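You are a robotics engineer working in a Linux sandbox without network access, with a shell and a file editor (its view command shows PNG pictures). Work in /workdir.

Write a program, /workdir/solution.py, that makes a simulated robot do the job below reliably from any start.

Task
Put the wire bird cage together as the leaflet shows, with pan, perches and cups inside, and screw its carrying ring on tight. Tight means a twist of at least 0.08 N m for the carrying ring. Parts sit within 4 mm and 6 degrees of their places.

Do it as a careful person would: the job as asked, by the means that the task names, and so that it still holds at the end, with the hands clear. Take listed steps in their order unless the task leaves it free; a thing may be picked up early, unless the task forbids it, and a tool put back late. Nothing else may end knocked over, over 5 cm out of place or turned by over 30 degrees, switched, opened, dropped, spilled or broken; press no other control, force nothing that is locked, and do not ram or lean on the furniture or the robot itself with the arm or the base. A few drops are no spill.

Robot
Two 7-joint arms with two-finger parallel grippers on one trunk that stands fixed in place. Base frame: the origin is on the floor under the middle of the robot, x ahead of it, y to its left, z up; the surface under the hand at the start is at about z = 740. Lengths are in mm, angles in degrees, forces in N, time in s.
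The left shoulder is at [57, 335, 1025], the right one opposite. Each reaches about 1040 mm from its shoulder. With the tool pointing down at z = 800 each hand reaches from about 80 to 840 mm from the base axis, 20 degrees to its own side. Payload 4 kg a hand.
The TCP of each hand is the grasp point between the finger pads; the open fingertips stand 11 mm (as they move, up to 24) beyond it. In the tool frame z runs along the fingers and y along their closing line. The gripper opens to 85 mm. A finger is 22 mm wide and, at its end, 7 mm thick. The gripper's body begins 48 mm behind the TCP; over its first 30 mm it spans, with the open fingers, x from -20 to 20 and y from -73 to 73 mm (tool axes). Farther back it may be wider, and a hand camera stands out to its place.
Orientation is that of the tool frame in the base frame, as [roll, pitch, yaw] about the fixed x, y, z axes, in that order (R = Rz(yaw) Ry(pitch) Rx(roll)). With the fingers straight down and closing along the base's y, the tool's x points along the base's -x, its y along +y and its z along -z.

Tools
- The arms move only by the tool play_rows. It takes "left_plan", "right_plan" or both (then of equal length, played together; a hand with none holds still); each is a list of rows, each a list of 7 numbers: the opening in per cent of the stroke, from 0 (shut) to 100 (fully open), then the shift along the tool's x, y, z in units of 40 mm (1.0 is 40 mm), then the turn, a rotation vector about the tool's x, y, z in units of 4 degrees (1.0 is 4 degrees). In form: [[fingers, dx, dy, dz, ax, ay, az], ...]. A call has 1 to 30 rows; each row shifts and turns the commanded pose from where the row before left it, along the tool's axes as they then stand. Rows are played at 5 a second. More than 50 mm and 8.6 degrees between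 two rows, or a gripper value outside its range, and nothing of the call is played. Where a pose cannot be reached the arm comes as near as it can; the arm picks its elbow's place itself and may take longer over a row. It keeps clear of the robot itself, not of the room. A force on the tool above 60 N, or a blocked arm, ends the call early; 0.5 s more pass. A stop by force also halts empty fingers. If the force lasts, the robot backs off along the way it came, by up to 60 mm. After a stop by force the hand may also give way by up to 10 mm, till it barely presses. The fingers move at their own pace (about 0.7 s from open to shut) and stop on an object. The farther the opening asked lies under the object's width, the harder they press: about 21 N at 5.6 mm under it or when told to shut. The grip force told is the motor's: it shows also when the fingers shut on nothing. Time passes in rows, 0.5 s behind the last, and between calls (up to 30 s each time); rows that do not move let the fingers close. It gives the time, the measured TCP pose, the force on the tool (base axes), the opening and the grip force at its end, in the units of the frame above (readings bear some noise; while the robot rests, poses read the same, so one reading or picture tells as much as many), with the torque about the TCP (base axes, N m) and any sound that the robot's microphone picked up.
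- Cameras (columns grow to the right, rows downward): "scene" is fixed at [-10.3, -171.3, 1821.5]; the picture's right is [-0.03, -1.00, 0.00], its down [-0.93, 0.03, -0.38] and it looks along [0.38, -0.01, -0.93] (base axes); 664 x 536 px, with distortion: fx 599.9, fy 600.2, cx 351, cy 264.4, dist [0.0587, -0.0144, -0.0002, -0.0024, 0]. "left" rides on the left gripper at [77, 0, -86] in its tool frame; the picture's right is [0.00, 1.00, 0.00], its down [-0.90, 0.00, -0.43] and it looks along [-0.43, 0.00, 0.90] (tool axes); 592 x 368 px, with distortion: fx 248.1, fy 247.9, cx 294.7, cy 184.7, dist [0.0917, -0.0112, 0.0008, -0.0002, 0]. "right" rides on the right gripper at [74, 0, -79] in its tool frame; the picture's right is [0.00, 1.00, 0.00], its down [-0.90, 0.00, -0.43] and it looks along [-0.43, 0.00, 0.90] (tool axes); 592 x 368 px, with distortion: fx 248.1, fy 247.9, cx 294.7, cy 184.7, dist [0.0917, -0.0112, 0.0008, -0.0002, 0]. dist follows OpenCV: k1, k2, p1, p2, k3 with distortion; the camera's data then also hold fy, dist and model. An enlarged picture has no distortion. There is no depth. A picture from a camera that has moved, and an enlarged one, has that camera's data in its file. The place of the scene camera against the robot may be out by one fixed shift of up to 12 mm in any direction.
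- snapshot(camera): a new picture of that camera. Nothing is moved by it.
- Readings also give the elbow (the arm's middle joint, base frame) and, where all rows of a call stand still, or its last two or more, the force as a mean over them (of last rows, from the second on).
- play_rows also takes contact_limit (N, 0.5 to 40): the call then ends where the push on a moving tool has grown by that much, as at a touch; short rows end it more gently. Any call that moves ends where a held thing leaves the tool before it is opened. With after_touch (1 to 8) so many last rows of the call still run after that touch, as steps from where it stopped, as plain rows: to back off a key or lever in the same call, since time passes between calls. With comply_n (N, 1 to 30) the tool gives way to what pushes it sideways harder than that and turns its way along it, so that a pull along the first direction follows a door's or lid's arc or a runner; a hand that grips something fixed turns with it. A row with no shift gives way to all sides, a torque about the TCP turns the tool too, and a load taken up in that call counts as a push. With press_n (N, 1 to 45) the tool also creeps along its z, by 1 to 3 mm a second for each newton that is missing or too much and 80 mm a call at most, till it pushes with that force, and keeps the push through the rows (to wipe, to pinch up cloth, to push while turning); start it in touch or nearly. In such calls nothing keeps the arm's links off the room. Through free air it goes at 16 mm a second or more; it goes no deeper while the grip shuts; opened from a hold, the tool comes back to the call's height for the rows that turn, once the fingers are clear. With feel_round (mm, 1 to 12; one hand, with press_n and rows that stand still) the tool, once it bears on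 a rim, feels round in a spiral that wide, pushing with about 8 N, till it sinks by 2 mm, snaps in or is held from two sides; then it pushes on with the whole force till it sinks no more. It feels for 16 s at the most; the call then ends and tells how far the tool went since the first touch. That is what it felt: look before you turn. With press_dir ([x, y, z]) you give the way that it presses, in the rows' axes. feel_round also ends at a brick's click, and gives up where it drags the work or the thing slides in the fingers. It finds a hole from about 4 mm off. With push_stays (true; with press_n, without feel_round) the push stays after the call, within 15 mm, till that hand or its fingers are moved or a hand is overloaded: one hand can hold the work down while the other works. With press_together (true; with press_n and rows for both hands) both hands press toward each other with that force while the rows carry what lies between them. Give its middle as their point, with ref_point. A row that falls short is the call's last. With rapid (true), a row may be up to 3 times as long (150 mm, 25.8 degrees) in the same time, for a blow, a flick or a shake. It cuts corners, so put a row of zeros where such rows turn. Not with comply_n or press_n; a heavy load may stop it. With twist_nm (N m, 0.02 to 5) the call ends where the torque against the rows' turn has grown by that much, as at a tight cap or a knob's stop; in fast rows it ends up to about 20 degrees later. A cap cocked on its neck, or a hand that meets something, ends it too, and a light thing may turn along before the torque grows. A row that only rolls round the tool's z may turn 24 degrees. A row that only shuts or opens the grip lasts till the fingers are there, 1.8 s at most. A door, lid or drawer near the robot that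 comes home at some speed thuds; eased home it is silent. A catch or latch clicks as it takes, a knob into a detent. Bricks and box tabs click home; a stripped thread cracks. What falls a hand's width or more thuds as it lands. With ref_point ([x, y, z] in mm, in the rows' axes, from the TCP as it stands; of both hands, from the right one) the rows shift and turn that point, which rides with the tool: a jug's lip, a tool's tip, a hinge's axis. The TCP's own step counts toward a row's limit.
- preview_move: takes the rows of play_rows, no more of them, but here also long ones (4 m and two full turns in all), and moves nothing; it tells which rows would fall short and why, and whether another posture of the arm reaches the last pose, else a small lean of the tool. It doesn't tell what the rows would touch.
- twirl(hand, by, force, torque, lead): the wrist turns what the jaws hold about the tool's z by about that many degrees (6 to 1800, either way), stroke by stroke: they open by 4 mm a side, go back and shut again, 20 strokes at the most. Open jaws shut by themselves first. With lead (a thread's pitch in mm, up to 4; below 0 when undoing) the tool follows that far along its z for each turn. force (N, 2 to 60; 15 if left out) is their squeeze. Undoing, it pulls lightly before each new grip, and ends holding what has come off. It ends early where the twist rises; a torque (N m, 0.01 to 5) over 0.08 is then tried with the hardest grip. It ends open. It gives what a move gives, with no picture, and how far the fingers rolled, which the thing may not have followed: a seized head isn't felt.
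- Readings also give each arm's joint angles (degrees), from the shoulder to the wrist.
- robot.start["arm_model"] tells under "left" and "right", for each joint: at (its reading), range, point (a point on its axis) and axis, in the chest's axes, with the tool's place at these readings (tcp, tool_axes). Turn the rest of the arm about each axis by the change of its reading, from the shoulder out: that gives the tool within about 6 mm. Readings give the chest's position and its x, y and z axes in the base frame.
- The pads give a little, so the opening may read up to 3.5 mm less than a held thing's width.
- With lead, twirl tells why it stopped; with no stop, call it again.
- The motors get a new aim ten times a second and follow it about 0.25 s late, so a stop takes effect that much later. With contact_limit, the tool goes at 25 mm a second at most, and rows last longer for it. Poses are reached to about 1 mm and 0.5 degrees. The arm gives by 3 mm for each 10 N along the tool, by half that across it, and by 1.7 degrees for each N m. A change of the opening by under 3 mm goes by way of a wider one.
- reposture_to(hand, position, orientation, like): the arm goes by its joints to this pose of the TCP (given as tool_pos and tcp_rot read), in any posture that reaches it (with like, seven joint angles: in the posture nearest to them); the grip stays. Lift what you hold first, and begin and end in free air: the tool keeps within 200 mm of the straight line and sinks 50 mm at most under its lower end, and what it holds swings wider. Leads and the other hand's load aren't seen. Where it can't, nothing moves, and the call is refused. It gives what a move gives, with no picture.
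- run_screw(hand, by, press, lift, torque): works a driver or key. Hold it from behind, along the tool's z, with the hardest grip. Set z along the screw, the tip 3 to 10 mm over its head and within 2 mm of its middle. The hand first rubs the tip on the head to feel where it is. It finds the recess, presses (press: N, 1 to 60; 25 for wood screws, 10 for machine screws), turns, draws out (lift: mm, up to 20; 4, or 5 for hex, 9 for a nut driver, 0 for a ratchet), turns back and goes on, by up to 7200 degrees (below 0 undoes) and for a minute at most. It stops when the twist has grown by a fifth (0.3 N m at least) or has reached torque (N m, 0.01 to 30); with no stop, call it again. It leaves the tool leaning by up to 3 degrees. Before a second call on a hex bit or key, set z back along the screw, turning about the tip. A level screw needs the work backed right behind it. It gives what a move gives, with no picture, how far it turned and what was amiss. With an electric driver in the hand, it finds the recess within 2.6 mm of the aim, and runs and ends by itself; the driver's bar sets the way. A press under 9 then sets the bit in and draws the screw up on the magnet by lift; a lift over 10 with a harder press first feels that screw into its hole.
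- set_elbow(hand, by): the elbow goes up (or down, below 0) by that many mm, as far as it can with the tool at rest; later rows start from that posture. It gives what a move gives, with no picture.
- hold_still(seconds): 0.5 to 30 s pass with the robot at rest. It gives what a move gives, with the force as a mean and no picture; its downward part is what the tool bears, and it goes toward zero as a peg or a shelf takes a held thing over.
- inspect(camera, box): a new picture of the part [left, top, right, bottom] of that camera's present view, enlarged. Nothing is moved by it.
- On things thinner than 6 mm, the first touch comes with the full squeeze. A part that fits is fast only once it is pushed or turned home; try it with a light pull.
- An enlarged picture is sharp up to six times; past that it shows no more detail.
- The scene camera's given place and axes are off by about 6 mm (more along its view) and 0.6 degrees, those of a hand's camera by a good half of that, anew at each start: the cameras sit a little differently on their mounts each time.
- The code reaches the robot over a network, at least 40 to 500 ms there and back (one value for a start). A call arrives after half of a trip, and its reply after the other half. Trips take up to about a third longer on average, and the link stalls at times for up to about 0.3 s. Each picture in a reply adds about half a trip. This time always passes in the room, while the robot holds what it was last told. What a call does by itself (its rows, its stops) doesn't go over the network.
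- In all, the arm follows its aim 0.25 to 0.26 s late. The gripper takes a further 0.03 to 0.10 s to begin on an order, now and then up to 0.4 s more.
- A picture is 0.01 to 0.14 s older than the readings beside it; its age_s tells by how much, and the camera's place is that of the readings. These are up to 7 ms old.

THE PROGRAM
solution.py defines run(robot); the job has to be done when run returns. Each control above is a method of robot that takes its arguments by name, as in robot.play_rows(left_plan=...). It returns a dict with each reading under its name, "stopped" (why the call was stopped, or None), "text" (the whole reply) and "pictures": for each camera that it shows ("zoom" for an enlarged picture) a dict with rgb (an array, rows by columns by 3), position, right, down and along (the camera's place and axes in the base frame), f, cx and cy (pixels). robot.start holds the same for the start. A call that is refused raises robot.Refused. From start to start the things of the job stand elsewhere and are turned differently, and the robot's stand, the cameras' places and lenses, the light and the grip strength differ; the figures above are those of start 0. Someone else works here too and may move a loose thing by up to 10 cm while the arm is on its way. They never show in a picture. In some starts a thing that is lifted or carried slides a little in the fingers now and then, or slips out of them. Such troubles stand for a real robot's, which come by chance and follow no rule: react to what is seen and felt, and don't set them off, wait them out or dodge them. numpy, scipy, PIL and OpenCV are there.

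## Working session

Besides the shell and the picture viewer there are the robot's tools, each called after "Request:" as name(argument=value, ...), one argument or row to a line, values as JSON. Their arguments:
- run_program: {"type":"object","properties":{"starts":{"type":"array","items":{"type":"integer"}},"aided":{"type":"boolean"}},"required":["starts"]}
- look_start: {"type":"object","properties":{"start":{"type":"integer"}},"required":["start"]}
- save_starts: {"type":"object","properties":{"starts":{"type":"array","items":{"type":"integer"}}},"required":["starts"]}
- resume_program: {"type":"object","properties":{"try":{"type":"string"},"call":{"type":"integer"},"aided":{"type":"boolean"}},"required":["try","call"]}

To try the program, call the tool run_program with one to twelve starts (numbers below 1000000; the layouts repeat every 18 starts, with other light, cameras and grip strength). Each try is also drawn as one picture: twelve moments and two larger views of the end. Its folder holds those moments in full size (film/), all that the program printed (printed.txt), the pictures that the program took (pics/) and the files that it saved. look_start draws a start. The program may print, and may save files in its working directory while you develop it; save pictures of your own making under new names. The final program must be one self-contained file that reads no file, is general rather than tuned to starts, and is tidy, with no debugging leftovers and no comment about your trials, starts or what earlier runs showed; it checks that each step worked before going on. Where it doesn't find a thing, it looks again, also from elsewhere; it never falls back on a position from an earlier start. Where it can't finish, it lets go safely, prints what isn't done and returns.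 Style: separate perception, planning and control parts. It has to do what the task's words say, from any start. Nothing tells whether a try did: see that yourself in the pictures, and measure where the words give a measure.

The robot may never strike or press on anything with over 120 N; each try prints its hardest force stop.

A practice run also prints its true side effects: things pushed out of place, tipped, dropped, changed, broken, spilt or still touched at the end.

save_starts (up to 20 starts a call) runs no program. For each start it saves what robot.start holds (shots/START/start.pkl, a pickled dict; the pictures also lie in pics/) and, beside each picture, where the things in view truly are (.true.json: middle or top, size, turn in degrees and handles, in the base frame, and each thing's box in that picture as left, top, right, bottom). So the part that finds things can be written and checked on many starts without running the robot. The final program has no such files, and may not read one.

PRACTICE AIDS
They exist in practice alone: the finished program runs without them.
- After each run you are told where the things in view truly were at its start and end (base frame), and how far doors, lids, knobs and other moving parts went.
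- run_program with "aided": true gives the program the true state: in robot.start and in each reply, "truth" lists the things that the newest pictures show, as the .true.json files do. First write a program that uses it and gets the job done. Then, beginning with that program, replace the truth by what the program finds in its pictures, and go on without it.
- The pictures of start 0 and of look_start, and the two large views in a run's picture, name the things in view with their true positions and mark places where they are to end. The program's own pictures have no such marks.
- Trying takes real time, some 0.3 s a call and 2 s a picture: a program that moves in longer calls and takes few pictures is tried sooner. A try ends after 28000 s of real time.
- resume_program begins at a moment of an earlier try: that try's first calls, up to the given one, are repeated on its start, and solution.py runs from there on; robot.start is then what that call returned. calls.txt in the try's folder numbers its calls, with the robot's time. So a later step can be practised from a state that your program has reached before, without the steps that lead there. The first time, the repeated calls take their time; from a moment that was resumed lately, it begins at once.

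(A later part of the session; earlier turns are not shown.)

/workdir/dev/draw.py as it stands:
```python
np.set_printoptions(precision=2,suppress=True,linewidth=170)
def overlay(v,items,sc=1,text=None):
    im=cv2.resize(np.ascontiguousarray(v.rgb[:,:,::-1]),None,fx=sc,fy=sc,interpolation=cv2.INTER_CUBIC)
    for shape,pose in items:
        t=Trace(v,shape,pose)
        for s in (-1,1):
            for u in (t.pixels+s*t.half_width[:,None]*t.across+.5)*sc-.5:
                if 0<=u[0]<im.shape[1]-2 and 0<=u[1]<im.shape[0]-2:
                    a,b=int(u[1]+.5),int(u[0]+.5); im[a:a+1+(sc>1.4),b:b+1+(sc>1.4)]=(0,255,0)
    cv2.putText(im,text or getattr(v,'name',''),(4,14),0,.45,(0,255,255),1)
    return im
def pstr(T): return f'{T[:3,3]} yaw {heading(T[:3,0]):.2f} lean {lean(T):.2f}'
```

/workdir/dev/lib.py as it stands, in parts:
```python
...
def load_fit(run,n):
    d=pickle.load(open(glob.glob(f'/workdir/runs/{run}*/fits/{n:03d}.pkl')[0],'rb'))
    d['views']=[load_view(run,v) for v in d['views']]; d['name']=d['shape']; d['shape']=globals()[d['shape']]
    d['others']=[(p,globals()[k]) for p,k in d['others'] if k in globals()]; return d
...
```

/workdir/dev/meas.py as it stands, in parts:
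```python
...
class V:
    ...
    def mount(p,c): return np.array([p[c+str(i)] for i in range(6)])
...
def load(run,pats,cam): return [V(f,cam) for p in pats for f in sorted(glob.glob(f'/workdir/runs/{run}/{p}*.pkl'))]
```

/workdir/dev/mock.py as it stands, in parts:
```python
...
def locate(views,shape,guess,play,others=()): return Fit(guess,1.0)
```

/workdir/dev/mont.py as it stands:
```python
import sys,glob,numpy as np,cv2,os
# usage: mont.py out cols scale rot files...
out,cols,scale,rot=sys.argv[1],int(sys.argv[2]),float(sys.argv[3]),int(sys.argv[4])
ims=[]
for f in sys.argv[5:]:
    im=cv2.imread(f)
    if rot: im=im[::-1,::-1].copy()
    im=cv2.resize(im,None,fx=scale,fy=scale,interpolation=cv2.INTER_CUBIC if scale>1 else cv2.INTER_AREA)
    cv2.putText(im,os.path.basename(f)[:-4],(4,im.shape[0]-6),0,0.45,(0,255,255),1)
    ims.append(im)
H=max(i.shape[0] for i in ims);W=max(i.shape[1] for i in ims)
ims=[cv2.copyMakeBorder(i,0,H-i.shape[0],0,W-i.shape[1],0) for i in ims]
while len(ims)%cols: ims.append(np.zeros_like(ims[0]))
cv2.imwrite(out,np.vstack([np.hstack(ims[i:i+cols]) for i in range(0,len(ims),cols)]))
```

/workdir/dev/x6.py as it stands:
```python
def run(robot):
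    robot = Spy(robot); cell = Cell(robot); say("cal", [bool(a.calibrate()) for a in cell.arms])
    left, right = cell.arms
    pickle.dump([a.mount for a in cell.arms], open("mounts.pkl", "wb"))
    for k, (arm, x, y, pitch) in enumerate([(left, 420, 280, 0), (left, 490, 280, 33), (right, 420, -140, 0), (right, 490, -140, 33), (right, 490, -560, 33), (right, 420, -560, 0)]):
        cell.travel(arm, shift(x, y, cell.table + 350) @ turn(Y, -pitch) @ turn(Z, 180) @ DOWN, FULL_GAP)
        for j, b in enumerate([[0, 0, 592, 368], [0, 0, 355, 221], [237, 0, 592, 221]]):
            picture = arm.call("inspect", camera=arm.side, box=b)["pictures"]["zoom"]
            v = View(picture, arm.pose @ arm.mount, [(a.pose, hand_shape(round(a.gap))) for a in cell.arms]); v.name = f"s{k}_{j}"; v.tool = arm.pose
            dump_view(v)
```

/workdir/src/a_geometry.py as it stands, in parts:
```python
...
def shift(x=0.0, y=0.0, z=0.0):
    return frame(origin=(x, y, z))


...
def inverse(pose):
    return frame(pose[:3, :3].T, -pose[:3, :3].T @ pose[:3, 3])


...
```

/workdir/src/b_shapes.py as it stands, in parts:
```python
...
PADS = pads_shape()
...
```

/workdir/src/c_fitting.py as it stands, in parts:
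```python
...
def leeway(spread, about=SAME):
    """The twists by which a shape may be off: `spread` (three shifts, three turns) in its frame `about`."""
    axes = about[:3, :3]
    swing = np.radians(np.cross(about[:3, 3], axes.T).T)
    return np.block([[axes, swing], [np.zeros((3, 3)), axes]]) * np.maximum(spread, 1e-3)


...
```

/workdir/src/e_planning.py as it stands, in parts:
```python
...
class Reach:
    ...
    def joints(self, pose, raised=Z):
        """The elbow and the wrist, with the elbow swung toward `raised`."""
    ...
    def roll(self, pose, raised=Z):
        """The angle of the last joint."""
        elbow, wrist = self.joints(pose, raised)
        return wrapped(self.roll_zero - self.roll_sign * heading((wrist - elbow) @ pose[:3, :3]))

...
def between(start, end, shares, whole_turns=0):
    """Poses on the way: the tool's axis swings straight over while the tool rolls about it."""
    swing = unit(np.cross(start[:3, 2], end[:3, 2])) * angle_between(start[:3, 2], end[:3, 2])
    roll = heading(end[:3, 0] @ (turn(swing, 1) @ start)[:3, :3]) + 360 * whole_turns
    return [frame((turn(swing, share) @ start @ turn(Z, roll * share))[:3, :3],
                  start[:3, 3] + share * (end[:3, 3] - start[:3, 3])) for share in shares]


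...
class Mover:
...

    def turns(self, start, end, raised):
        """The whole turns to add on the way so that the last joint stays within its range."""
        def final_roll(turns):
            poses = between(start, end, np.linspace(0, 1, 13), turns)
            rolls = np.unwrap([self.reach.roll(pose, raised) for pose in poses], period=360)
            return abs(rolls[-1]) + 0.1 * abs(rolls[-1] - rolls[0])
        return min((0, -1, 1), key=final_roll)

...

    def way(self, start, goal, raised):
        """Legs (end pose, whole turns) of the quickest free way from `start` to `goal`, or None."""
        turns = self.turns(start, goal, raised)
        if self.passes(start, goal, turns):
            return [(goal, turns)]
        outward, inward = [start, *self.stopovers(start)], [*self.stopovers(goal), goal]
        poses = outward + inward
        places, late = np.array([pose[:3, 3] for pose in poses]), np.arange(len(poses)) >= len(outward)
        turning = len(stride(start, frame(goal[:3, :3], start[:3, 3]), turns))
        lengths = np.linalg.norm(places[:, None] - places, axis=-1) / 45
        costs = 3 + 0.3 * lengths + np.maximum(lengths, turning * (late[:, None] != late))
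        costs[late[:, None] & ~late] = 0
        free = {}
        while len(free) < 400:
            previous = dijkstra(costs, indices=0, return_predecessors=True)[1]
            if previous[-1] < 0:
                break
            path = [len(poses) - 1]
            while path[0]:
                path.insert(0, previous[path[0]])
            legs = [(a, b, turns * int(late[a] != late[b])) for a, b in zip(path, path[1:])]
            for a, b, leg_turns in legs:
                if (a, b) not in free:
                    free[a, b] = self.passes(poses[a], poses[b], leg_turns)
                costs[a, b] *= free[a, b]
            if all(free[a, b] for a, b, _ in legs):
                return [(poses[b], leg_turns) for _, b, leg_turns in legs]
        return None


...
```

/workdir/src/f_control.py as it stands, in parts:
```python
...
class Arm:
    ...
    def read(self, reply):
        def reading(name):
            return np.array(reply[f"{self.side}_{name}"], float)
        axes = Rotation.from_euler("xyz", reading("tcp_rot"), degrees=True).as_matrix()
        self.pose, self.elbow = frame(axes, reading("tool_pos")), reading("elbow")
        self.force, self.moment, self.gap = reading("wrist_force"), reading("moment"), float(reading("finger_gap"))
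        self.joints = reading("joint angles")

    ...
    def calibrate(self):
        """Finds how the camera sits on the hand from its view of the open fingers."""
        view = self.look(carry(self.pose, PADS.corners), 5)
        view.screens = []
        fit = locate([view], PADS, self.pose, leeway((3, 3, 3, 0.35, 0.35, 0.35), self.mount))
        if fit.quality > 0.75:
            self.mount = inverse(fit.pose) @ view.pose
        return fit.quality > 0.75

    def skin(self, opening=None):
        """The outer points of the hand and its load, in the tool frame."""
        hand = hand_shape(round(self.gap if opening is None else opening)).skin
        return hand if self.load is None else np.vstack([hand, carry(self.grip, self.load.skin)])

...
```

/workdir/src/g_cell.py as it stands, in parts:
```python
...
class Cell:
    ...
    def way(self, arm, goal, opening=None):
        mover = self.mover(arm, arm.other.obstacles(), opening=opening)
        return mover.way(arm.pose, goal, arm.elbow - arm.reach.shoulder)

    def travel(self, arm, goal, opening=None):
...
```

Request:
run_program(
  starts=[28,29,30,31,32,33,34,35],
  aided=true,
)

```text
start 28: the program ran to its end; ended at 28 s after 26 calls; force stops 0; side effects: none; picture: runs/024_start28/film.png
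truly, at the start (base frame, mm): cage base middle [383.0, -172.0, 818.0], turned 101.0 degrees; tin pan middle [327.0, -435.0, 758.0], turned -90.0 degrees; cage roof middle [500.0, -445.0, 791.0], turned -90.0 degrees; long cage wall middle [562.0, 186.0, 819.0], turned -86.0 degrees; long cage wall middle [492.0, 181.0, 819.0], turned -86.0 degrees; ringed cage wall middle [415.0, 176.0, 817.0], turned -86.0 degrees; cage door wall middle [319.0, 169.0, 819.0], turned -86.0 degrees; wooden perch middle [357.0, 64.0, 764.0], turned -86.0 degrees; blue feed cup middle [535.0, -667.0, 756.0], turned 1.0 degrees; wooden perch middle [360.0, 21.0, 764.0], turned -86.0 degrees; blue feed cup middle [296.0, -601.0, 765.0], turned 61.0 degrees; carrying ring middle [348.0, -691.0, 765.0], turned -48.0 degrees; parts board middle [431.0, 142.0, 755.0], turned -86.0 degrees; leaflet middle [762.0, -196.0, 873.0], turned -100.0 degrees; parts board middle [425.0, -470.0, 744.0], turned -90.0 degrees
truly, at the end (base frame, mm): cage base middle [383.0, -172.0, 818.0], turned 101.0 degrees; tin pan middle [327.0, -435.0, 758.0], turned -90.0 degrees; cage roof middle [500.0, -445.0, 791.0], turned -90.0 degrees; long cage wall middle [562.0, 186.0, 819.0], turned -86.0 degrees; long cage wall middle [492.0, 181.0, 819.0], turned -86.0 degrees; ringed cage wall middle [415.0, 176.0, 817.0], turned -86.0 degrees; cage door wall middle [319.0, 169.0, 819.0], turned -86.0 degrees; wooden perch middle [357.0, 64.0, 764.0], turned -86.0 degrees; blue feed cup middle [535.0, -667.0, 756.0], turned 1.0 degrees; wooden perch middle [360.0, 21.0, 764.0], turned -86.0 degrees; blue feed cup middle [296.0, -601.0, 765.0], turned 61.0 degrees; carrying ring middle [348.0, -691.0, 765.0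], turned -48.0 degrees; parts board middle [425.0, -470.0, 744.0], turned -90.0 degrees; parts board middle [431.0, 142.0, 755.0], turned -86.0 degrees
cal [True, True]

start 29: the program ran to its end; ended at 30 s after 26 calls; force stops 0; side effects: none; picture: runs/024_start29/film.png
truly, at the start (base frame, mm): cage base middle [481.0, -165.0, 818.0], turned 32.0 degrees; tin pan middle [439.0, -465.0, 758.0], turned -84.0 degrees; cage roof middle [612.0, -457.0, 791.0], turned -84.0 degrees; long cage wall middle [660.0, 167.0, 819.0], turned -90.0 degrees; long cage wall middle [590.0, 167.0, 819.0], turned -90.0 degrees; ringed cage wall middle [512.0, 166.0, 817.0], turned -90.0 degrees; cage door wall middle [416.0, 165.0, 819.0], turned -90.0 degrees; wooden perch middle [447.0, 59.0, 764.0], turned -90.0 degrees; blue feed cup middle [659.0, -605.0, 765.0], turned -141.0 degrees; wooden perch middle [447.0, 16.0, 764.0], turned -90.0 degrees; blue feed cup middle [446.0, -642.0, 765.0], turned -160.0 degrees; carrying ring middle [384.0, -700.0, 748.0], turned -171.0 degrees; parts board middle [527.0, 131.0, 755.0], turned -90.0 degrees
truly, at the end (base frame, mm): cage base middle [481.0, -165.0, 818.0], turned 32.0 degrees; tin pan middle [439.0, -465.0, 758.0], turned -84.0 degrees; cage roof middle [612.0, -457.0, 791.0], turned -84.0 degrees; long cage wall middle [660.0, 167.0, 819.0], turned -90.0 degrees; long cage wall middle [590.0, 167.0, 819.0], turned -90.0 degrees; ringed cage wall middle [512.0, 166.0, 817.0], turned -90.0 degrees; cage door wall middle [416.0, 165.0, 819.0], turned -90.0 degrees; wooden perch middle [447.0, 59.0, 764.0], turned -90.0 degrees; blue feed cup middle [659.0, -605.0, 765.0], turned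 -141.0 degrees; wooden perch middle [447.0, 16.0, 764.0], turned -90.0 degrees; blue feed cup middle [446.0, -642.0, 765.0], turned -160.0 degrees; carrying ring middle [384.0, -700.0, 748.0], turned -171.0 degrees; parts board middle [540.0, -489.0, 744.0], turned -84.0 degrees; parts board middle [527.0, 131.0, 755.0], turned -90.0 degrees
cal [True, True]

start 30: the program ran to its end; ended at 23 s after 26 calls; force stops 0; side effects: none; picture: runs/024_start30/film.png
truly, at the start (base frame, mm): cage base middle [404.0, -102.0, 818.0], turned -170.0 degrees; tin pan middle [392.0, -346.0, 758.0], turned -94.0 degrees; cage roof middle [564.0, -368.0, 791.0], turned -94.0 degrees; long cage wall middle [604.0, 206.0, 819.0], turned -93.0 degrees; long cage wall middle [534.0, 210.0, 819.0], turned -93.0 degrees; ringed cage wall middle [456.0, 215.0, 817.0], turned -93.0 degrees; cage door wall middle [361.0, 220.0, 819.0], turned -93.0 degrees; wooden perch middle [385.0, 112.0, 764.0], turned -93.0 degrees; blue feed cup middle [372.0, -513.0, 765.0], turned -8.0 degrees; wooden perch middle [382.0, 69.0, 764.0], turned -93.0 degrees; blue feed cup middle [603.0, -657.0, 756.0], turned -29.0 degrees; carrying ring middle [503.0, -654.0, 765.0], turned -136.0 degrees; parts board middle [469.0, 179.0, 755.0], turned -93.0 degrees
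truly, at the end (base frame, mm): cage base middle [404.0, -102.0, 818.0], turned -170.0 degrees; tin pan middle [392.0, -346.0, 758.0], turned -94.0 degrees; cage roof middle [564.0, -368.0, 791.0], turned -94.0 degrees; long cage wall middle [604.0, 206.0, 819.0], turned -93.0 degrees; long cage wall middle [534.0, 210.0, 819.0], turned -93.0 degrees; ringed cage wall middle [456.0, 215.0, 817.0], turned -93.0 degrees; cage door wall middle [361.0, 220.0, 819.0], turned -93.0 degrees; wooden perch middle [385.0, 112.0, 764.0], turned -93.0 degrees; blue feed cup middle [372.0, -513.0, 765.0], turned -8.0 degrees; wooden perch middle [382.0, 69.0, 764.0], turned -93.0 degrees; blue feed cup middle [603.0, -657.0, 756.0], turned -29.0 degrees; carrying ring middle [503.0, -654.0, 765.0], turned -136.0 degrees; parts board middle [469.0, 179.0, 755.0], turned -93.0 degrees; parts board middle [488.0, -387.0, 744.0], turned -94.0 degrees
cal [True, True]

start 31: the program ran to its end; ended at 27 s after 26 calls; force stops 0; side effects: none; picture: runs/024_start31/film.png
truly, at the start (base frame, mm): cage base middle [376.0, -190.0, 818.0], turned -179.0 degrees; tin pan middle [294.0, -395.0, 758.0], turned 86.0 degrees; cage roof middle [488.0, -447.0, 791.0], turned -94.0 degrees; long cage wall middle [577.0, 149.0, 819.0], turned -92.0 degrees; long cage wall middle [507.0, 151.0, 819.0], turned -92.0 degrees; ringed cage wall middle [429.0, 153.0, 817.0], turned -92.0 degrees; cage door wall middle [334.0, 156.0, 819.0], turned -92.0 degrees; wooden perch middle [361.0, 48.0, 764.0], turned -92.0 degrees; blue feed cup middle [416.0, -637.0, 757.0], turned 153.0 degrees; wooden perch middle [360.0, 5.0, 764.0], turned -92.0 degrees; blue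 feed cup middle [655.0, -675.0, 756.0], turned -173.0 degrees; carrying ring middle [292.0, -521.0, 774.0], turned 76.0 degrees; parts board middle [443.0, 118.0, 755.0], turned -92.0 degrees; leaflet middle [759.0, -192.0, 873.0], turned -91.0 degrees; parts board middle [411.0, -467.0, 744.0], turned -94.0 degrees
truly, at the end (base frame, mm): cage base middle [376.0, -190.0, 818.0], turned -179.0 degrees; tin pan middle [294.0, -395.0, 758.0], turned 86.0 degrees; cage roof middle [488.0, -447.0, 791.0], turned -94.0 degrees; long cage wall middle [577.0, 149.0, 819.0], turned -92.0 degrees; long cage wall middle [507.0, 151.0, 819.0], turned -92.0 degrees; ringed cage wall middle [429.0, 153.0, 817.0], turned -92.0 degrees; cage door wall middle [334.0, 156.0, 819.0], turned -92.0 degrees; wooden perch middle [361.0, 48.0, 764.0], turned -92.0 degrees; blue feed cup middle [416.0, -637.0, 757.0], turned 153.0 degrees; wooden perch middle [360.0, 5.0, 764.0], turned -92.0 degrees; blue feed cup middle [655.0, -675.0, 756.0], turned -173.0 degrees; carrying ring middle [292.0, -521.0, 774.0], turned 76.0 degrees; parts board middle [411.0, -467.0, 744.0], turned -94.0 degrees; parts board middle [443.0, 118.0, 755.0], turned -92.0 degrees
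cal [True, True]

start 32: the program ran to its end; ended at 31 s after 26 calls; force stops 0; side effects: none; picture: runs/024_start32/film.png
truly, at the start (base frame, mm): cage base middle [369.0, -164.0, 818.0], turned -23.0 degrees; tin pan middle [322.0, -435.0, 758.0], turned -87.0 degrees; cage roof middle [496.0, -436.0, 791.0], turned -87.0 degrees; long cage wall middle [568.0, 154.0, 819.0], turned -91.0 degrees; long cage wall middle [498.0, 155.0, 819.0], turned -91.0 degrees; ringed cage wall middle [420.0, 157.0, 817.0], turned -91.0 degrees; cage door wall middle [324.0, 158.0, 819.0], turned -91.0 degrees; wooden perch middle [352.0, 51.0, 764.0], turned -91.0 degrees; blue feed cup middle [314.0, -699.0, 756.0], turned -143.0 degrees; wooden perch middle [351.0, 8.0, 764.0], turned -91.0 degrees; blue feed cup middle [570.0, -735.0, 756.0], turned 10.0 degrees; carrying ring middle [559.0, -637.0, 765.0], turned -159.0 degrees; parts board middle [433.0, 121.0, 755.0], turned -91.0 degrees; leaflet middle [757.0, -166.0, 873.0], turned -87.0 degrees; parts board middle [422.0, -465.0, 744.0], turned -87.0 degrees
truly, at the end (base frame, mm): cage base middle [369.0, -164.0, 818.0], turned -23.0 degrees; tin pan middle [322.0, -435.0, 758.0], turned -87.0 degrees; cage roof middle [496.0, -436.0, 791.0], turned -87.0 degrees; long cage wall middle [568.0, 154.0, 819.0], turned -91.0 degrees; long cage wall middle [498.0, 155.0, 819.0], turned -91.0 degrees; ringed cage wall middle [420.0, 157.0, 817.0], turned -91.0 degrees; cage door wall middle [324.0, 158.0, 819.0], turned -91.0 degrees; wooden perch middle [352.0, 51.0, 764.0], turned -91.0 degrees; blue feed cup middle [314.0, -699.0, 756.0], turned -143.0 degrees; wooden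 perch middle [351.0, 8.0, 764.0], turned -91.0 degrees; blue feed cup middle [570.0, -735.0, 756.0], turned 10.0 degrees; carrying ring middle [559.0, -637.0, 765.0], turned -159.0 degrees; parts board middle [422.0, -465.0, 744.0], turned -87.0 degrees; parts board middle [433.0, 121.0, 755.0], turned -91.0 degrees
cal [True, True]

start 33: the program ran to its end; ended at 30 s after 26 calls; force stops 0; side effects: none; picture: runs/024_start33/film.png
truly, at the start (base frame, mm): cage base middle [443.0, -68.0, 818.0], turned -84.0 degrees; tin pan middle [298.0, -383.0, 758.0], turned -80.0 degrees; cage roof middle [570.0, -447.0, 791.0], turned 153.0 degrees; long cage wall middle [558.0, 272.0, 819.0], turned -91.0 degrees; long cage wall middle [488.0, 272.0, 819.0], turned -91.0 degrees; ringed cage wall middle [410.0, 273.0, 817.0], turned -91.0 degrees; cage door wall middle [314.0, 274.0, 819.0], turned -91.0 degrees; wooden perch middle [343.0, 167.0, 764.0], turned -91.0 degrees; blue feed cup middle [326.0, -619.0, 756.0], turned 81.0 degrees; wooden perch middle [342.0, 124.0, 764.0], turned -91.0 degrees; blue feed cup middle [292.0, -111.0, 756.0], turned 82.0 degrees; carrying ring middle [505.0, -612.0, 765.0], turned -123.0 degrees; parts board middle [424.0, 238.0, 755.0], turned -91.0 degrees; leaflet middle [729.0, -41.0, 873.0], turned -96.0 degrees; parts board middle [425.0, -370.0, 744.0], turned -90.0 degrees
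truly, at the end (base frame, mm): cage base middle [443.0, -68.0, 818.0], turned -84.0 degrees; tin pan middle [298.0, -383.0, 758.0], turned -80.0 degrees; cage roof middle [570.0, -447.0, 791.0], turned 153.0 degrees; long cage wall middle [558.0, 272.0, 819.0], turned -91.0 degrees; long cage wall middle [488.0, 272.0, 819.0], turned -91.0 degrees; ringed cage wall middle [410.0, 273.0, 817.0], turned -91.0 degrees; cage door wall middle [314.0, 274.0, 819.0], turned -91.0 degrees; wooden perch middle [343.0, 167.0, 764.0], turned -91.0 degrees; blue feed cup middle [326.0, -619.0, 756.0], turned 81.0 degrees; wooden perch middle [342.0, 124.0, 764.0], turned -91.0 degrees; blue feed cup middle [292.0, -111.0, 756.0], turned 82.0 degrees; carrying ring middle [505.0, -612.0, 765.0], turned -123.0 degrees; parts board middle [424.0, 238.0, 755.0], turned -91.0 degrees; parts board middle [425.0, -370.0, 744.0], turned -90.0 degrees
cal [True, True]

start 34: the program ran to its end; ended at 29 s after 26 calls; force stops 0; side effects: none; picture: runs/024_start34/film.png
truly, at the start (base frame, mm): cage base middle [461.0, -170.0, 818.0], turned -90.0 degrees; tin pan middle [328.0, -378.0, 758.0], turned -177.0 degrees; cage roof middle [519.0, -426.0, 791.0], turned -89.0 degrees; long cage wall middle [565.0, 156.0, 819.0], turned -95.0 degrees; long cage wall middle [495.0, 162.0, 819.0], turned -95.0 degrees; ringed cage wall middle [418.0, 169.0, 817.0], turned -95.0 degrees; cage door wall middle [322.0, 177.0, 819.0], turned -95.0 degrees; wooden perch middle [343.0, 68.0, 764.0], turned -95.0 degrees; blue feed cup middle [264.0, -584.0, 757.0], turned -107.0 degrees; wooden perch middle [340.0, 25.0, 764.0], turned -95.0 degrees; blue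 feed cup middle [316.0, -656.0, 756.0], turned 84.0 degrees; carrying ring middle [494.0, -698.0, 765.0], turned -4.0 degrees; parts board middle [429.0, 133.0, 755.0], turned -95.0 degrees; leaflet middle [745.0, -138.0, 873.0], turned -88.0 degrees; parts board middle [445.0, -453.0, 744.0], turned -89.0 degrees
truly, at the end (base frame, mm): cage base middle [461.0, -170.0, 818.0], turned -90.0 degrees; tin pan middle [328.0, -378.0, 758.0], turned -177.0 degrees; cage roof middle [519.0, -426.0, 791.0], turned -89.0 degrees; long cage wall middle [565.0, 156.0, 819.0], turned -95.0 degrees; long cage wall middle [495.0, 162.0, 819.0], turned -95.0 degrees; ringed cage wall middle [418.0, 169.0, 817.0], turned -95.0 degrees; cage door wall middle [322.0, 177.0, 819.0], turned -95.0 degrees; wooden perch middle [343.0, 68.0, 764.0], turned -95.0 degrees; blue feed cup middle [264.0, -584.0, 757.0], turned -107.0 degrees; wooden perch middle [340.0, 25.0, 764.0], turned -95.0 degrees; blue feed cup middle [316.0, -656.0, 756.0], turned 84.0 degrees; carrying ring middle [494.0, -698.0, 765.0], turned -4.0 degrees; parts board middle [445.0, -453.0, 744.0], turned -89.0 degrees; parts board middle [429.0, 133.0, 755.0], turned -95.0 degrees
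cal [True, True]

start 35: the program ran to its end; ended at 23 s after 26 calls; force stops 0; side effects: none; picture: runs/024_start35/film.png
truly, at the start (base frame, mm): cage base middle [568.0, -164.0, 818.0], turned -88.0 degrees; tin pan middle [427.0, -435.0, 758.0], turned -90.0 degrees; cage roof middle [600.0, -445.0, 791.0], turned -90.0 degrees; long cage wall middle [650.0, 163.0, 819.0], turned -88.0 degrees; long cage wall middle [580.0, 160.0, 819.0], turned -88.0 degrees; ringed cage wall middle [502.0, 158.0, 817.0], turned -88.0 degrees; cage door wall middle [406.0, 155.0, 819.0], turned -88.0 degrees; wooden perch middle [440.0, 49.0, 764.0], turned -88.0 degrees; blue feed cup middle [623.0, -664.0, 756.0], turned -63.0 degrees; wooden perch middle [441.0, 6.0, 764.0], turned -88.0 degrees; blue feed cup middle [404.0, -249.0, 756.0], turned 29.0 degrees; carrying ring middle [433.0, -649.0, 765.0], turned -37.0 degrees; parts board middle [517.0, 124.0, 755.0], turned -88.0 degrees
truly, at the end (base frame, mm): cage base middle [568.0, -164.0, 818.0], turned -88.0 degrees; tin pan middle [427.0, -435.0, 758.0], turned -90.0 degrees; cage roof middle [600.0, -445.0, 791.0], turned -90.0 degrees; long cage wall middle [650.0, 163.0, 819.0], turned -88.0 degrees; long cage wall middle [580.0, 160.0, 819.0], turned -88.0 degrees; ringed cage wall middle [502.0, 158.0, 817.0], turned -88.0 degrees; cage door wall middle [406.0, 155.0, 819.0], turned -88.0 degrees; wooden perch middle [440.0, 49.0, 764.0], turned -88.0 degrees; wooden perch middle [441.0, 6.0, 764.0], turned -88.0 degrees; blue feed cup middle [404.0, -249.0, 756.0], turned 29.0 degrees; carrying ring middle [433.0, -649.0, 765.0], turned -37.0 degrees; parts board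 middle [525.0, -470.0, 744.0], turned -90.0 degrees; parts board middle [517.0, 124.0, 755.0], turned -88.0 degrees
cal [True, True]
```

```bash
cd /workdir
grep -v inspect runs/023_start21/log.txt | cut -c1-420; python3 -c "
import pickle;s=pickle.load(open('shots/3/start.pkl','rb'));print(s['right_tool_pos'],s['right_joint angles'])"; head -4 runs/023_start26/log.txt | cut -c1-200; python3 dev/mont.py view/a.png 2 1.2 0 runs/023_start26/fits/000*.jpg runs/023_start26/fits/001*.jpg
```

```text
  fit 0 PADS q=1.00 n=246 [504.64 194.3  994.44] yaw 179.98 lean 179.99 moved [ 2.76 -0.8  -0.04 -0.   -0.01  0.02] ['v000_c1l']
  fit 1 PADS q=0.99 n=245 [ 428.61 -164.03 1068.83] yaw -179.90 lean 179.87 moved [ 0.5   1.26 -2.43  0.04  0.13 -0.2 ] ['v001_c2r']
## cal [True, True]
3 7.2 play_rows {'left_plan': 25}  l [420.0, 280.0, 1089.4] [179.9, -0.1, 0.3] F[-0.1, 0.1, -0.3] M[0.0, -0.01, -0.01] gap 85.4 J[7, 7, -1, 91, 0, 82, -8]  left joints allow a turn about the tool's z of: [180.0, -170.0]
7 11.3 play_rows {'left_plan': 7}  l [489.8, 279.0, 1088.4] [180.0, -33.0, 0.0] F[-0.4, -0.4, -0.4] M[0.0, 0.02, 0.01] gap 85.4 J[8, -4, -3, 112, 8, 40, -16]  left joints allow a turn about the tool's z of: [190.0, -160.0]
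11 20.0 play_rows {'right_plan': 30}  r [425.6, -154.3, 1075.6] [-179.8, -0.1, -50.0] F[-0.1, -0.5, -0.3] M[-0.02, -0.03, -0.01] gap 85.1 J[21, 13, -6, 86, 1, 81, -77]  right joints allow a turn about the tool's z of: [100.0, -310.0]
12 25.8 play_rows {'right_plan': 30}  r [421.4, -148.6, 1079.8] [179.6, 0.2, 150.7] F[-0.1, 0.7, -0.1] M[-0.04, 0.01, -0.02] gap 85.1 J[72, 57, 122, 88, -54, 118, -175]  right hand out of reach, approached as far as the arm can: row 21 (row 21: joint 6, 7 at its end (1 is at the shoulder); short by 3.0 mm and 8.0 degrees) | right joints allow a turn about the tool's z of: [0.0, -360.0]
13 26.8 play_rows {'right_plan': 10}  r [421.7, -150.5, 1078.7] [179.6, 0.1, 150.6] F[-0.5, 0.0, -0.3] M[0.0, -0.04, 0.01] gap 85.1 J[72, 57, 121, 88, -54, 117, -175]  right hand out of reach, approached as far as the arm can: row 1 (row 1: joint 6, 7 at its end (1 is at the shoulder); short by 1.0 mm and 8.0 degrees) | right joints allow a turn about the tool's z of: [0.0, -360.0]
[512.3, -180.9, 1036.4] [-8.7, 30.2, -45.4, 77.1, 21.3, 81.3, 144.0]
1  inspect {'camera': 'left', 'box': [128, 156, 469, 368]}   
  fit 0 PADS q=1.00 n=248 [ 491.46  222.74 1029.01] yaw 179.90 lean 179.76 moved [ 2.94 -2.76 -2.91  0.21  0.1   0.1 ] ['v000_c1l']
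2  inspect {'camera': 'right', 'box': [119, 151, 468, 368]}   
  fit 1 PADS q=0.65 n=235 [ 500.64 -214.28 1042.51] yaw 179.94 lean 179.81 moved [-2.63  4.02  1.1   0.2  -0.05 -0.04] ['v001_c2r']
```

View /workdir/view/a.png

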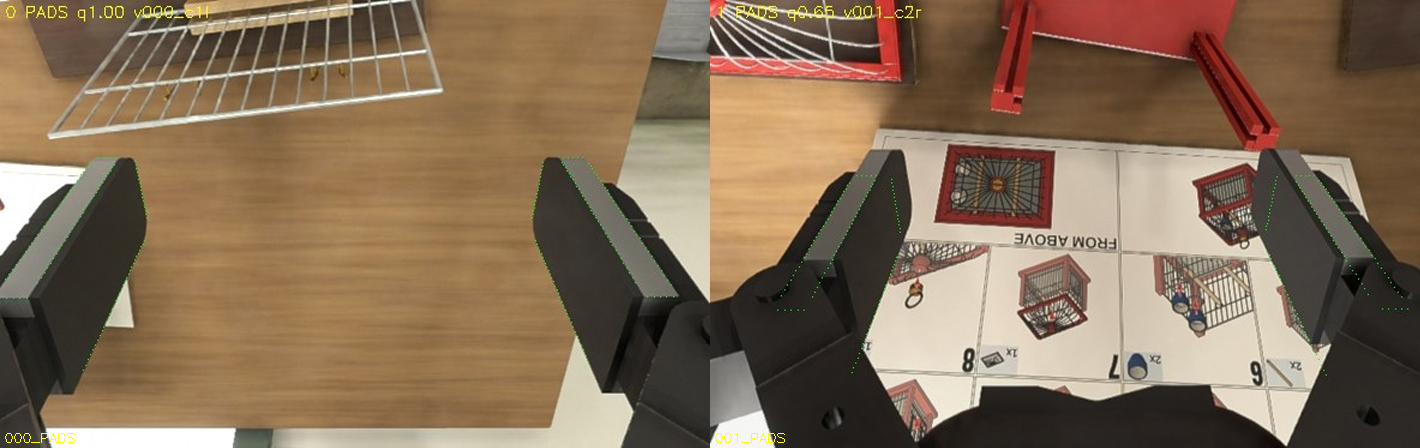

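```bash
cd /workdir; python3 - <<'PYEOF'
p='src/f_control.py'; s=open(p).read()
a=s.index("        fit = locate([view], PADS"); b=s.index("    def skin(")
s=s[:a]+'''        play = leeway((2, 2, 2, 0.35, 0.35, 0.35), self.mount)
        for offset in [(0, 0, 0), *itertools.product((-3, 3), repeat=3)]:
            fit = locate([view], PADS, self.pose @ shift(*offset), play)
            if fit.quality > 0.85:
                self.mount = inverse(fit.pose) @ view.pose
                return True
        return False

'''+s[b:]
open(p,'w').write(s)
p='src/e_planning.py'; s=open(p).read()
s=s.replace('''    def turns(self, start, end, raised):
        """The whole turns to add on the way so that the last joint stays within its range."""
        def final_roll(turns):
            poses = between(start, end, np.linspace(0, 1, 13), turns)
            rolls = np.unwrap([self.reach.roll(pose, raised) for pose in poses], period=360)
''','''    def turns(self, start, end, raised, roll):
        """The whole turns to add on the way so that the last joint, now at `roll`, stays within its range."""
        def final_roll(turns):
            poses = between(start, end, np.linspace(0, 1, 13), turns)
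            rolls = np.unwrap([roll, *(self.reach.roll(pose, raised) for pose in poses)], period=360)
''')
s=s.replace("def way(self, start, goal, raised):","def way(self, start, goal, raised, roll):").replace("turns = self.turns(start, goal, raised)","turns = self.turns(start, goal, raised, roll)")
open(p,'w').write(s)
p='src/g_cell.py'; s=open(p).read()
s=s.replace("arm.elbow - arm.reach.shoulder)\n","arm.elbow - arm.reach.shoulder, arm.joints[6])\n")
open(p,'w').write(s)
PYEOF
cd dev; python3 - <<'PYEOF'
from lib import *
np.set_printoptions(precision=2,suppress=True)
for run in sorted(glob.glob('/workdir/runs/02[2-4]_*')):
    run=os.path.basename(run); out=[]
    for n in (0,1):
        d=load_fit(run,n); v=d['views'][0]; mount=inverse(d['guess'])@v.pose
        play=leeway((2,2,2,.35,.35,.35),mount)
        for k,off in enumerate([(0,0,0),*itertools.product((-3,3),repeat=3)]):
            f=locate([v],PADS,d['guess']@shift(*off),play)
            if f.quality>.85: break
        out.append(f"{k} {f.quality:.2f} {(inverse(f.pose)@v.pose)[:3,3]} (stated {mount[:3,3]})")
    print(run,*out)
PYEOF
```

```text
022_start20 0 1.00 [ 75.    -3.42 -87.9 ] (stated [ 77.15  -0.2  -86.23]) 0 0.98 [ 77.02   0.84 -82.27] (stated [ 76.5    0.27 -85.9 ])
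023_start18 0 1.00 [ 80.27   0.25 -90.58] (stated [ 77.2   -0.85 -86.5 ]) 2 0.99 [ 79.45  -2.11 -94.51] (stated [ 76.4   0.8 -86. ])
023_start19 0 1.00 [ 75.08  -1.16 -84.91] (stated [ 77.2  -0.5 -86.3]) 0 0.97 [ 78.42  -0.43 -84.  ] (stated [ 76.2   0.3 -86.1])
023_start21 0 1.00 [ 73.53   1.27 -86.27] (stated [ 76.3   0.5 -86.3]) 0 0.99 [ 77.18  -1.47 -83.12] (stated [ 77.5   -0.44 -85.7 ])
023_start22 0 1.00 [ 75.09  -0.86 -83.29] (stated [ 77.8   0.8 -86.5]) 0 1.00 [ 72.05   0.45 -85.43] (stated [ 76.65  -0.63 -86.03])
023_start23 0 0.99 [ 74.33  -2.56 -82.23] (stated [ 76.6  -0.7 -86.6]) 0 0.99 [ 74.41  -0.74 -85.79] (stated [ 76.7   0.7 -86.1])
023_start24 0 1.00 [ 79.3    2.8  -92.54] (stated [ 77.2  -0.8 -86.2]) 3 0.98 [ 79.32  -4.27 -92.35] (stated [ 76.25   0.17 -86.23])
023_start25 2 1.00 [ 79.78  -0.54 -94.58] (stated [ 76.1   0.  -86.3]) 0 1.00 [ 78.15   0.87 -92.8 ] (stated [ 77.05   0.45 -85.93])
023_start26 0 1.00 [ 74.01   1.39 -83.57] (stated [ 76.8  -0.9 -86.6]) 2 0.96 [ 78.41  -3.71 -96.38] (stated [ 75.85   0.62 -85.03])
023_start27 2 1.00 [ 79.82   0.6  -93.73] (stated [ 77.4   0.6 -86.3]) 0 0.99 [ 78.72   0.61 -90.31] (stated [ 76.6  -0.6 -86.2])
024_start28 0 0.99 [ 75.07   2.55 -86.43] (stated [ 76.5   -0.83 -86.4 ]) 0 1.00 [ 74.66  -1.26 -91.06] (stated [ 76.65   0.57 -85.83])
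024_start29 0 0.99 [ 75.02   1.03 -93.63] (stated [ 76.7   0.7 -86.4]) 0 0.99 [ 78.64   2.48 -89.56] (stated [ 76.8  -0.2 -86.1])
024_start30 0 0.99 [ 74.19  -0.33 -85.58] (stated [ 77.   -0.5 -86.3]) 0 1.00 [ 77.73   4.75 -91.68] (stated [ 76.3   0.2 -85.9])
024_start31 0 1.00 [ 76.96  -0.99 -87.33] (stated [ 76.3   0.  -86.1]) 0 1.00 [ 78.81  -0.95 -91.67] (stated [ 77.2   0.2 -85.9])
024_start32 0 1.00 [ 78.95   2.79 -87.07] (stated [ 76.4  -0.6 -86.5]) 0 0.98 [ 76.95  -0.58 -86.93] (stated [ 77.3   0.7 -85.9])
024_start33 0 0.99 [ 76.59  -1.49 -91.69] (stated [ 77.5  -0.8 -86.3]) 0 0.99 [ 79.87  -0.61 -88.61] (stated [ 76.     0.35 -85.57])
024_start34 0 1.00 [ 77.11   3.24 -88.84] (stated [ 76.9   0.7 -86.6]) 0 0.97 [ 77.86  -1.82 -91.57] (stated [ 76.95  -0.48 -85.84])
024_start35 0 0.99 [ 79.01  -2.76 -92.07] (stated [ 76.2   0.5 -86.4]) 0 0.99 [ 78.69  -1.32 -91.53] (stated [ 77.4   0.1 -86. ])
```

```bash
cd /workdir; ls; ls src dev; wc -l src/*
```

```text
dev
old
pics
runs
shots
solution.py
src
start0
view
dev:
all3.sh
ba.py
build.sh
cal16.pkl
draw.py
e1.py
e2.py
e3.py
e4.py
ex.py
hooks.py
layouts.py
lg.sh
lib.py
m1.py
m10.py
m11.py
m12.py
m13.py
m14.py
m15.py
m16.py
m17.py
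m18.py
m19.py
m2.py
m20.py
m21.py
m22.py
m23.py
m3.py
m4.py
m5.py
m6.py
m7.py
m8.py
m9.py
meas.py
mock.py
mont.py
par.pkl
resume.sh
t1.py
t2.py
t3.py
t4.py
t5.py
t6.py
truths.py
walls16.pkl
x1.py
x2.py
x3.py
x4.py
x5.py
x6.py
xcommon.py

src:
a_geometry.py
b_shapes.py
c_fitting.py
e_planning.py
f_control.py
g_cell.py
h_job.py
   87 src/a_geometry.py
  275 src/b_shapes.py
  192 src/c_fitting.py
  236 src/e_planning.py
  150 src/f_control.py
  135 src/g_cell.py
  245 src/h_job.py
 1320 total
```

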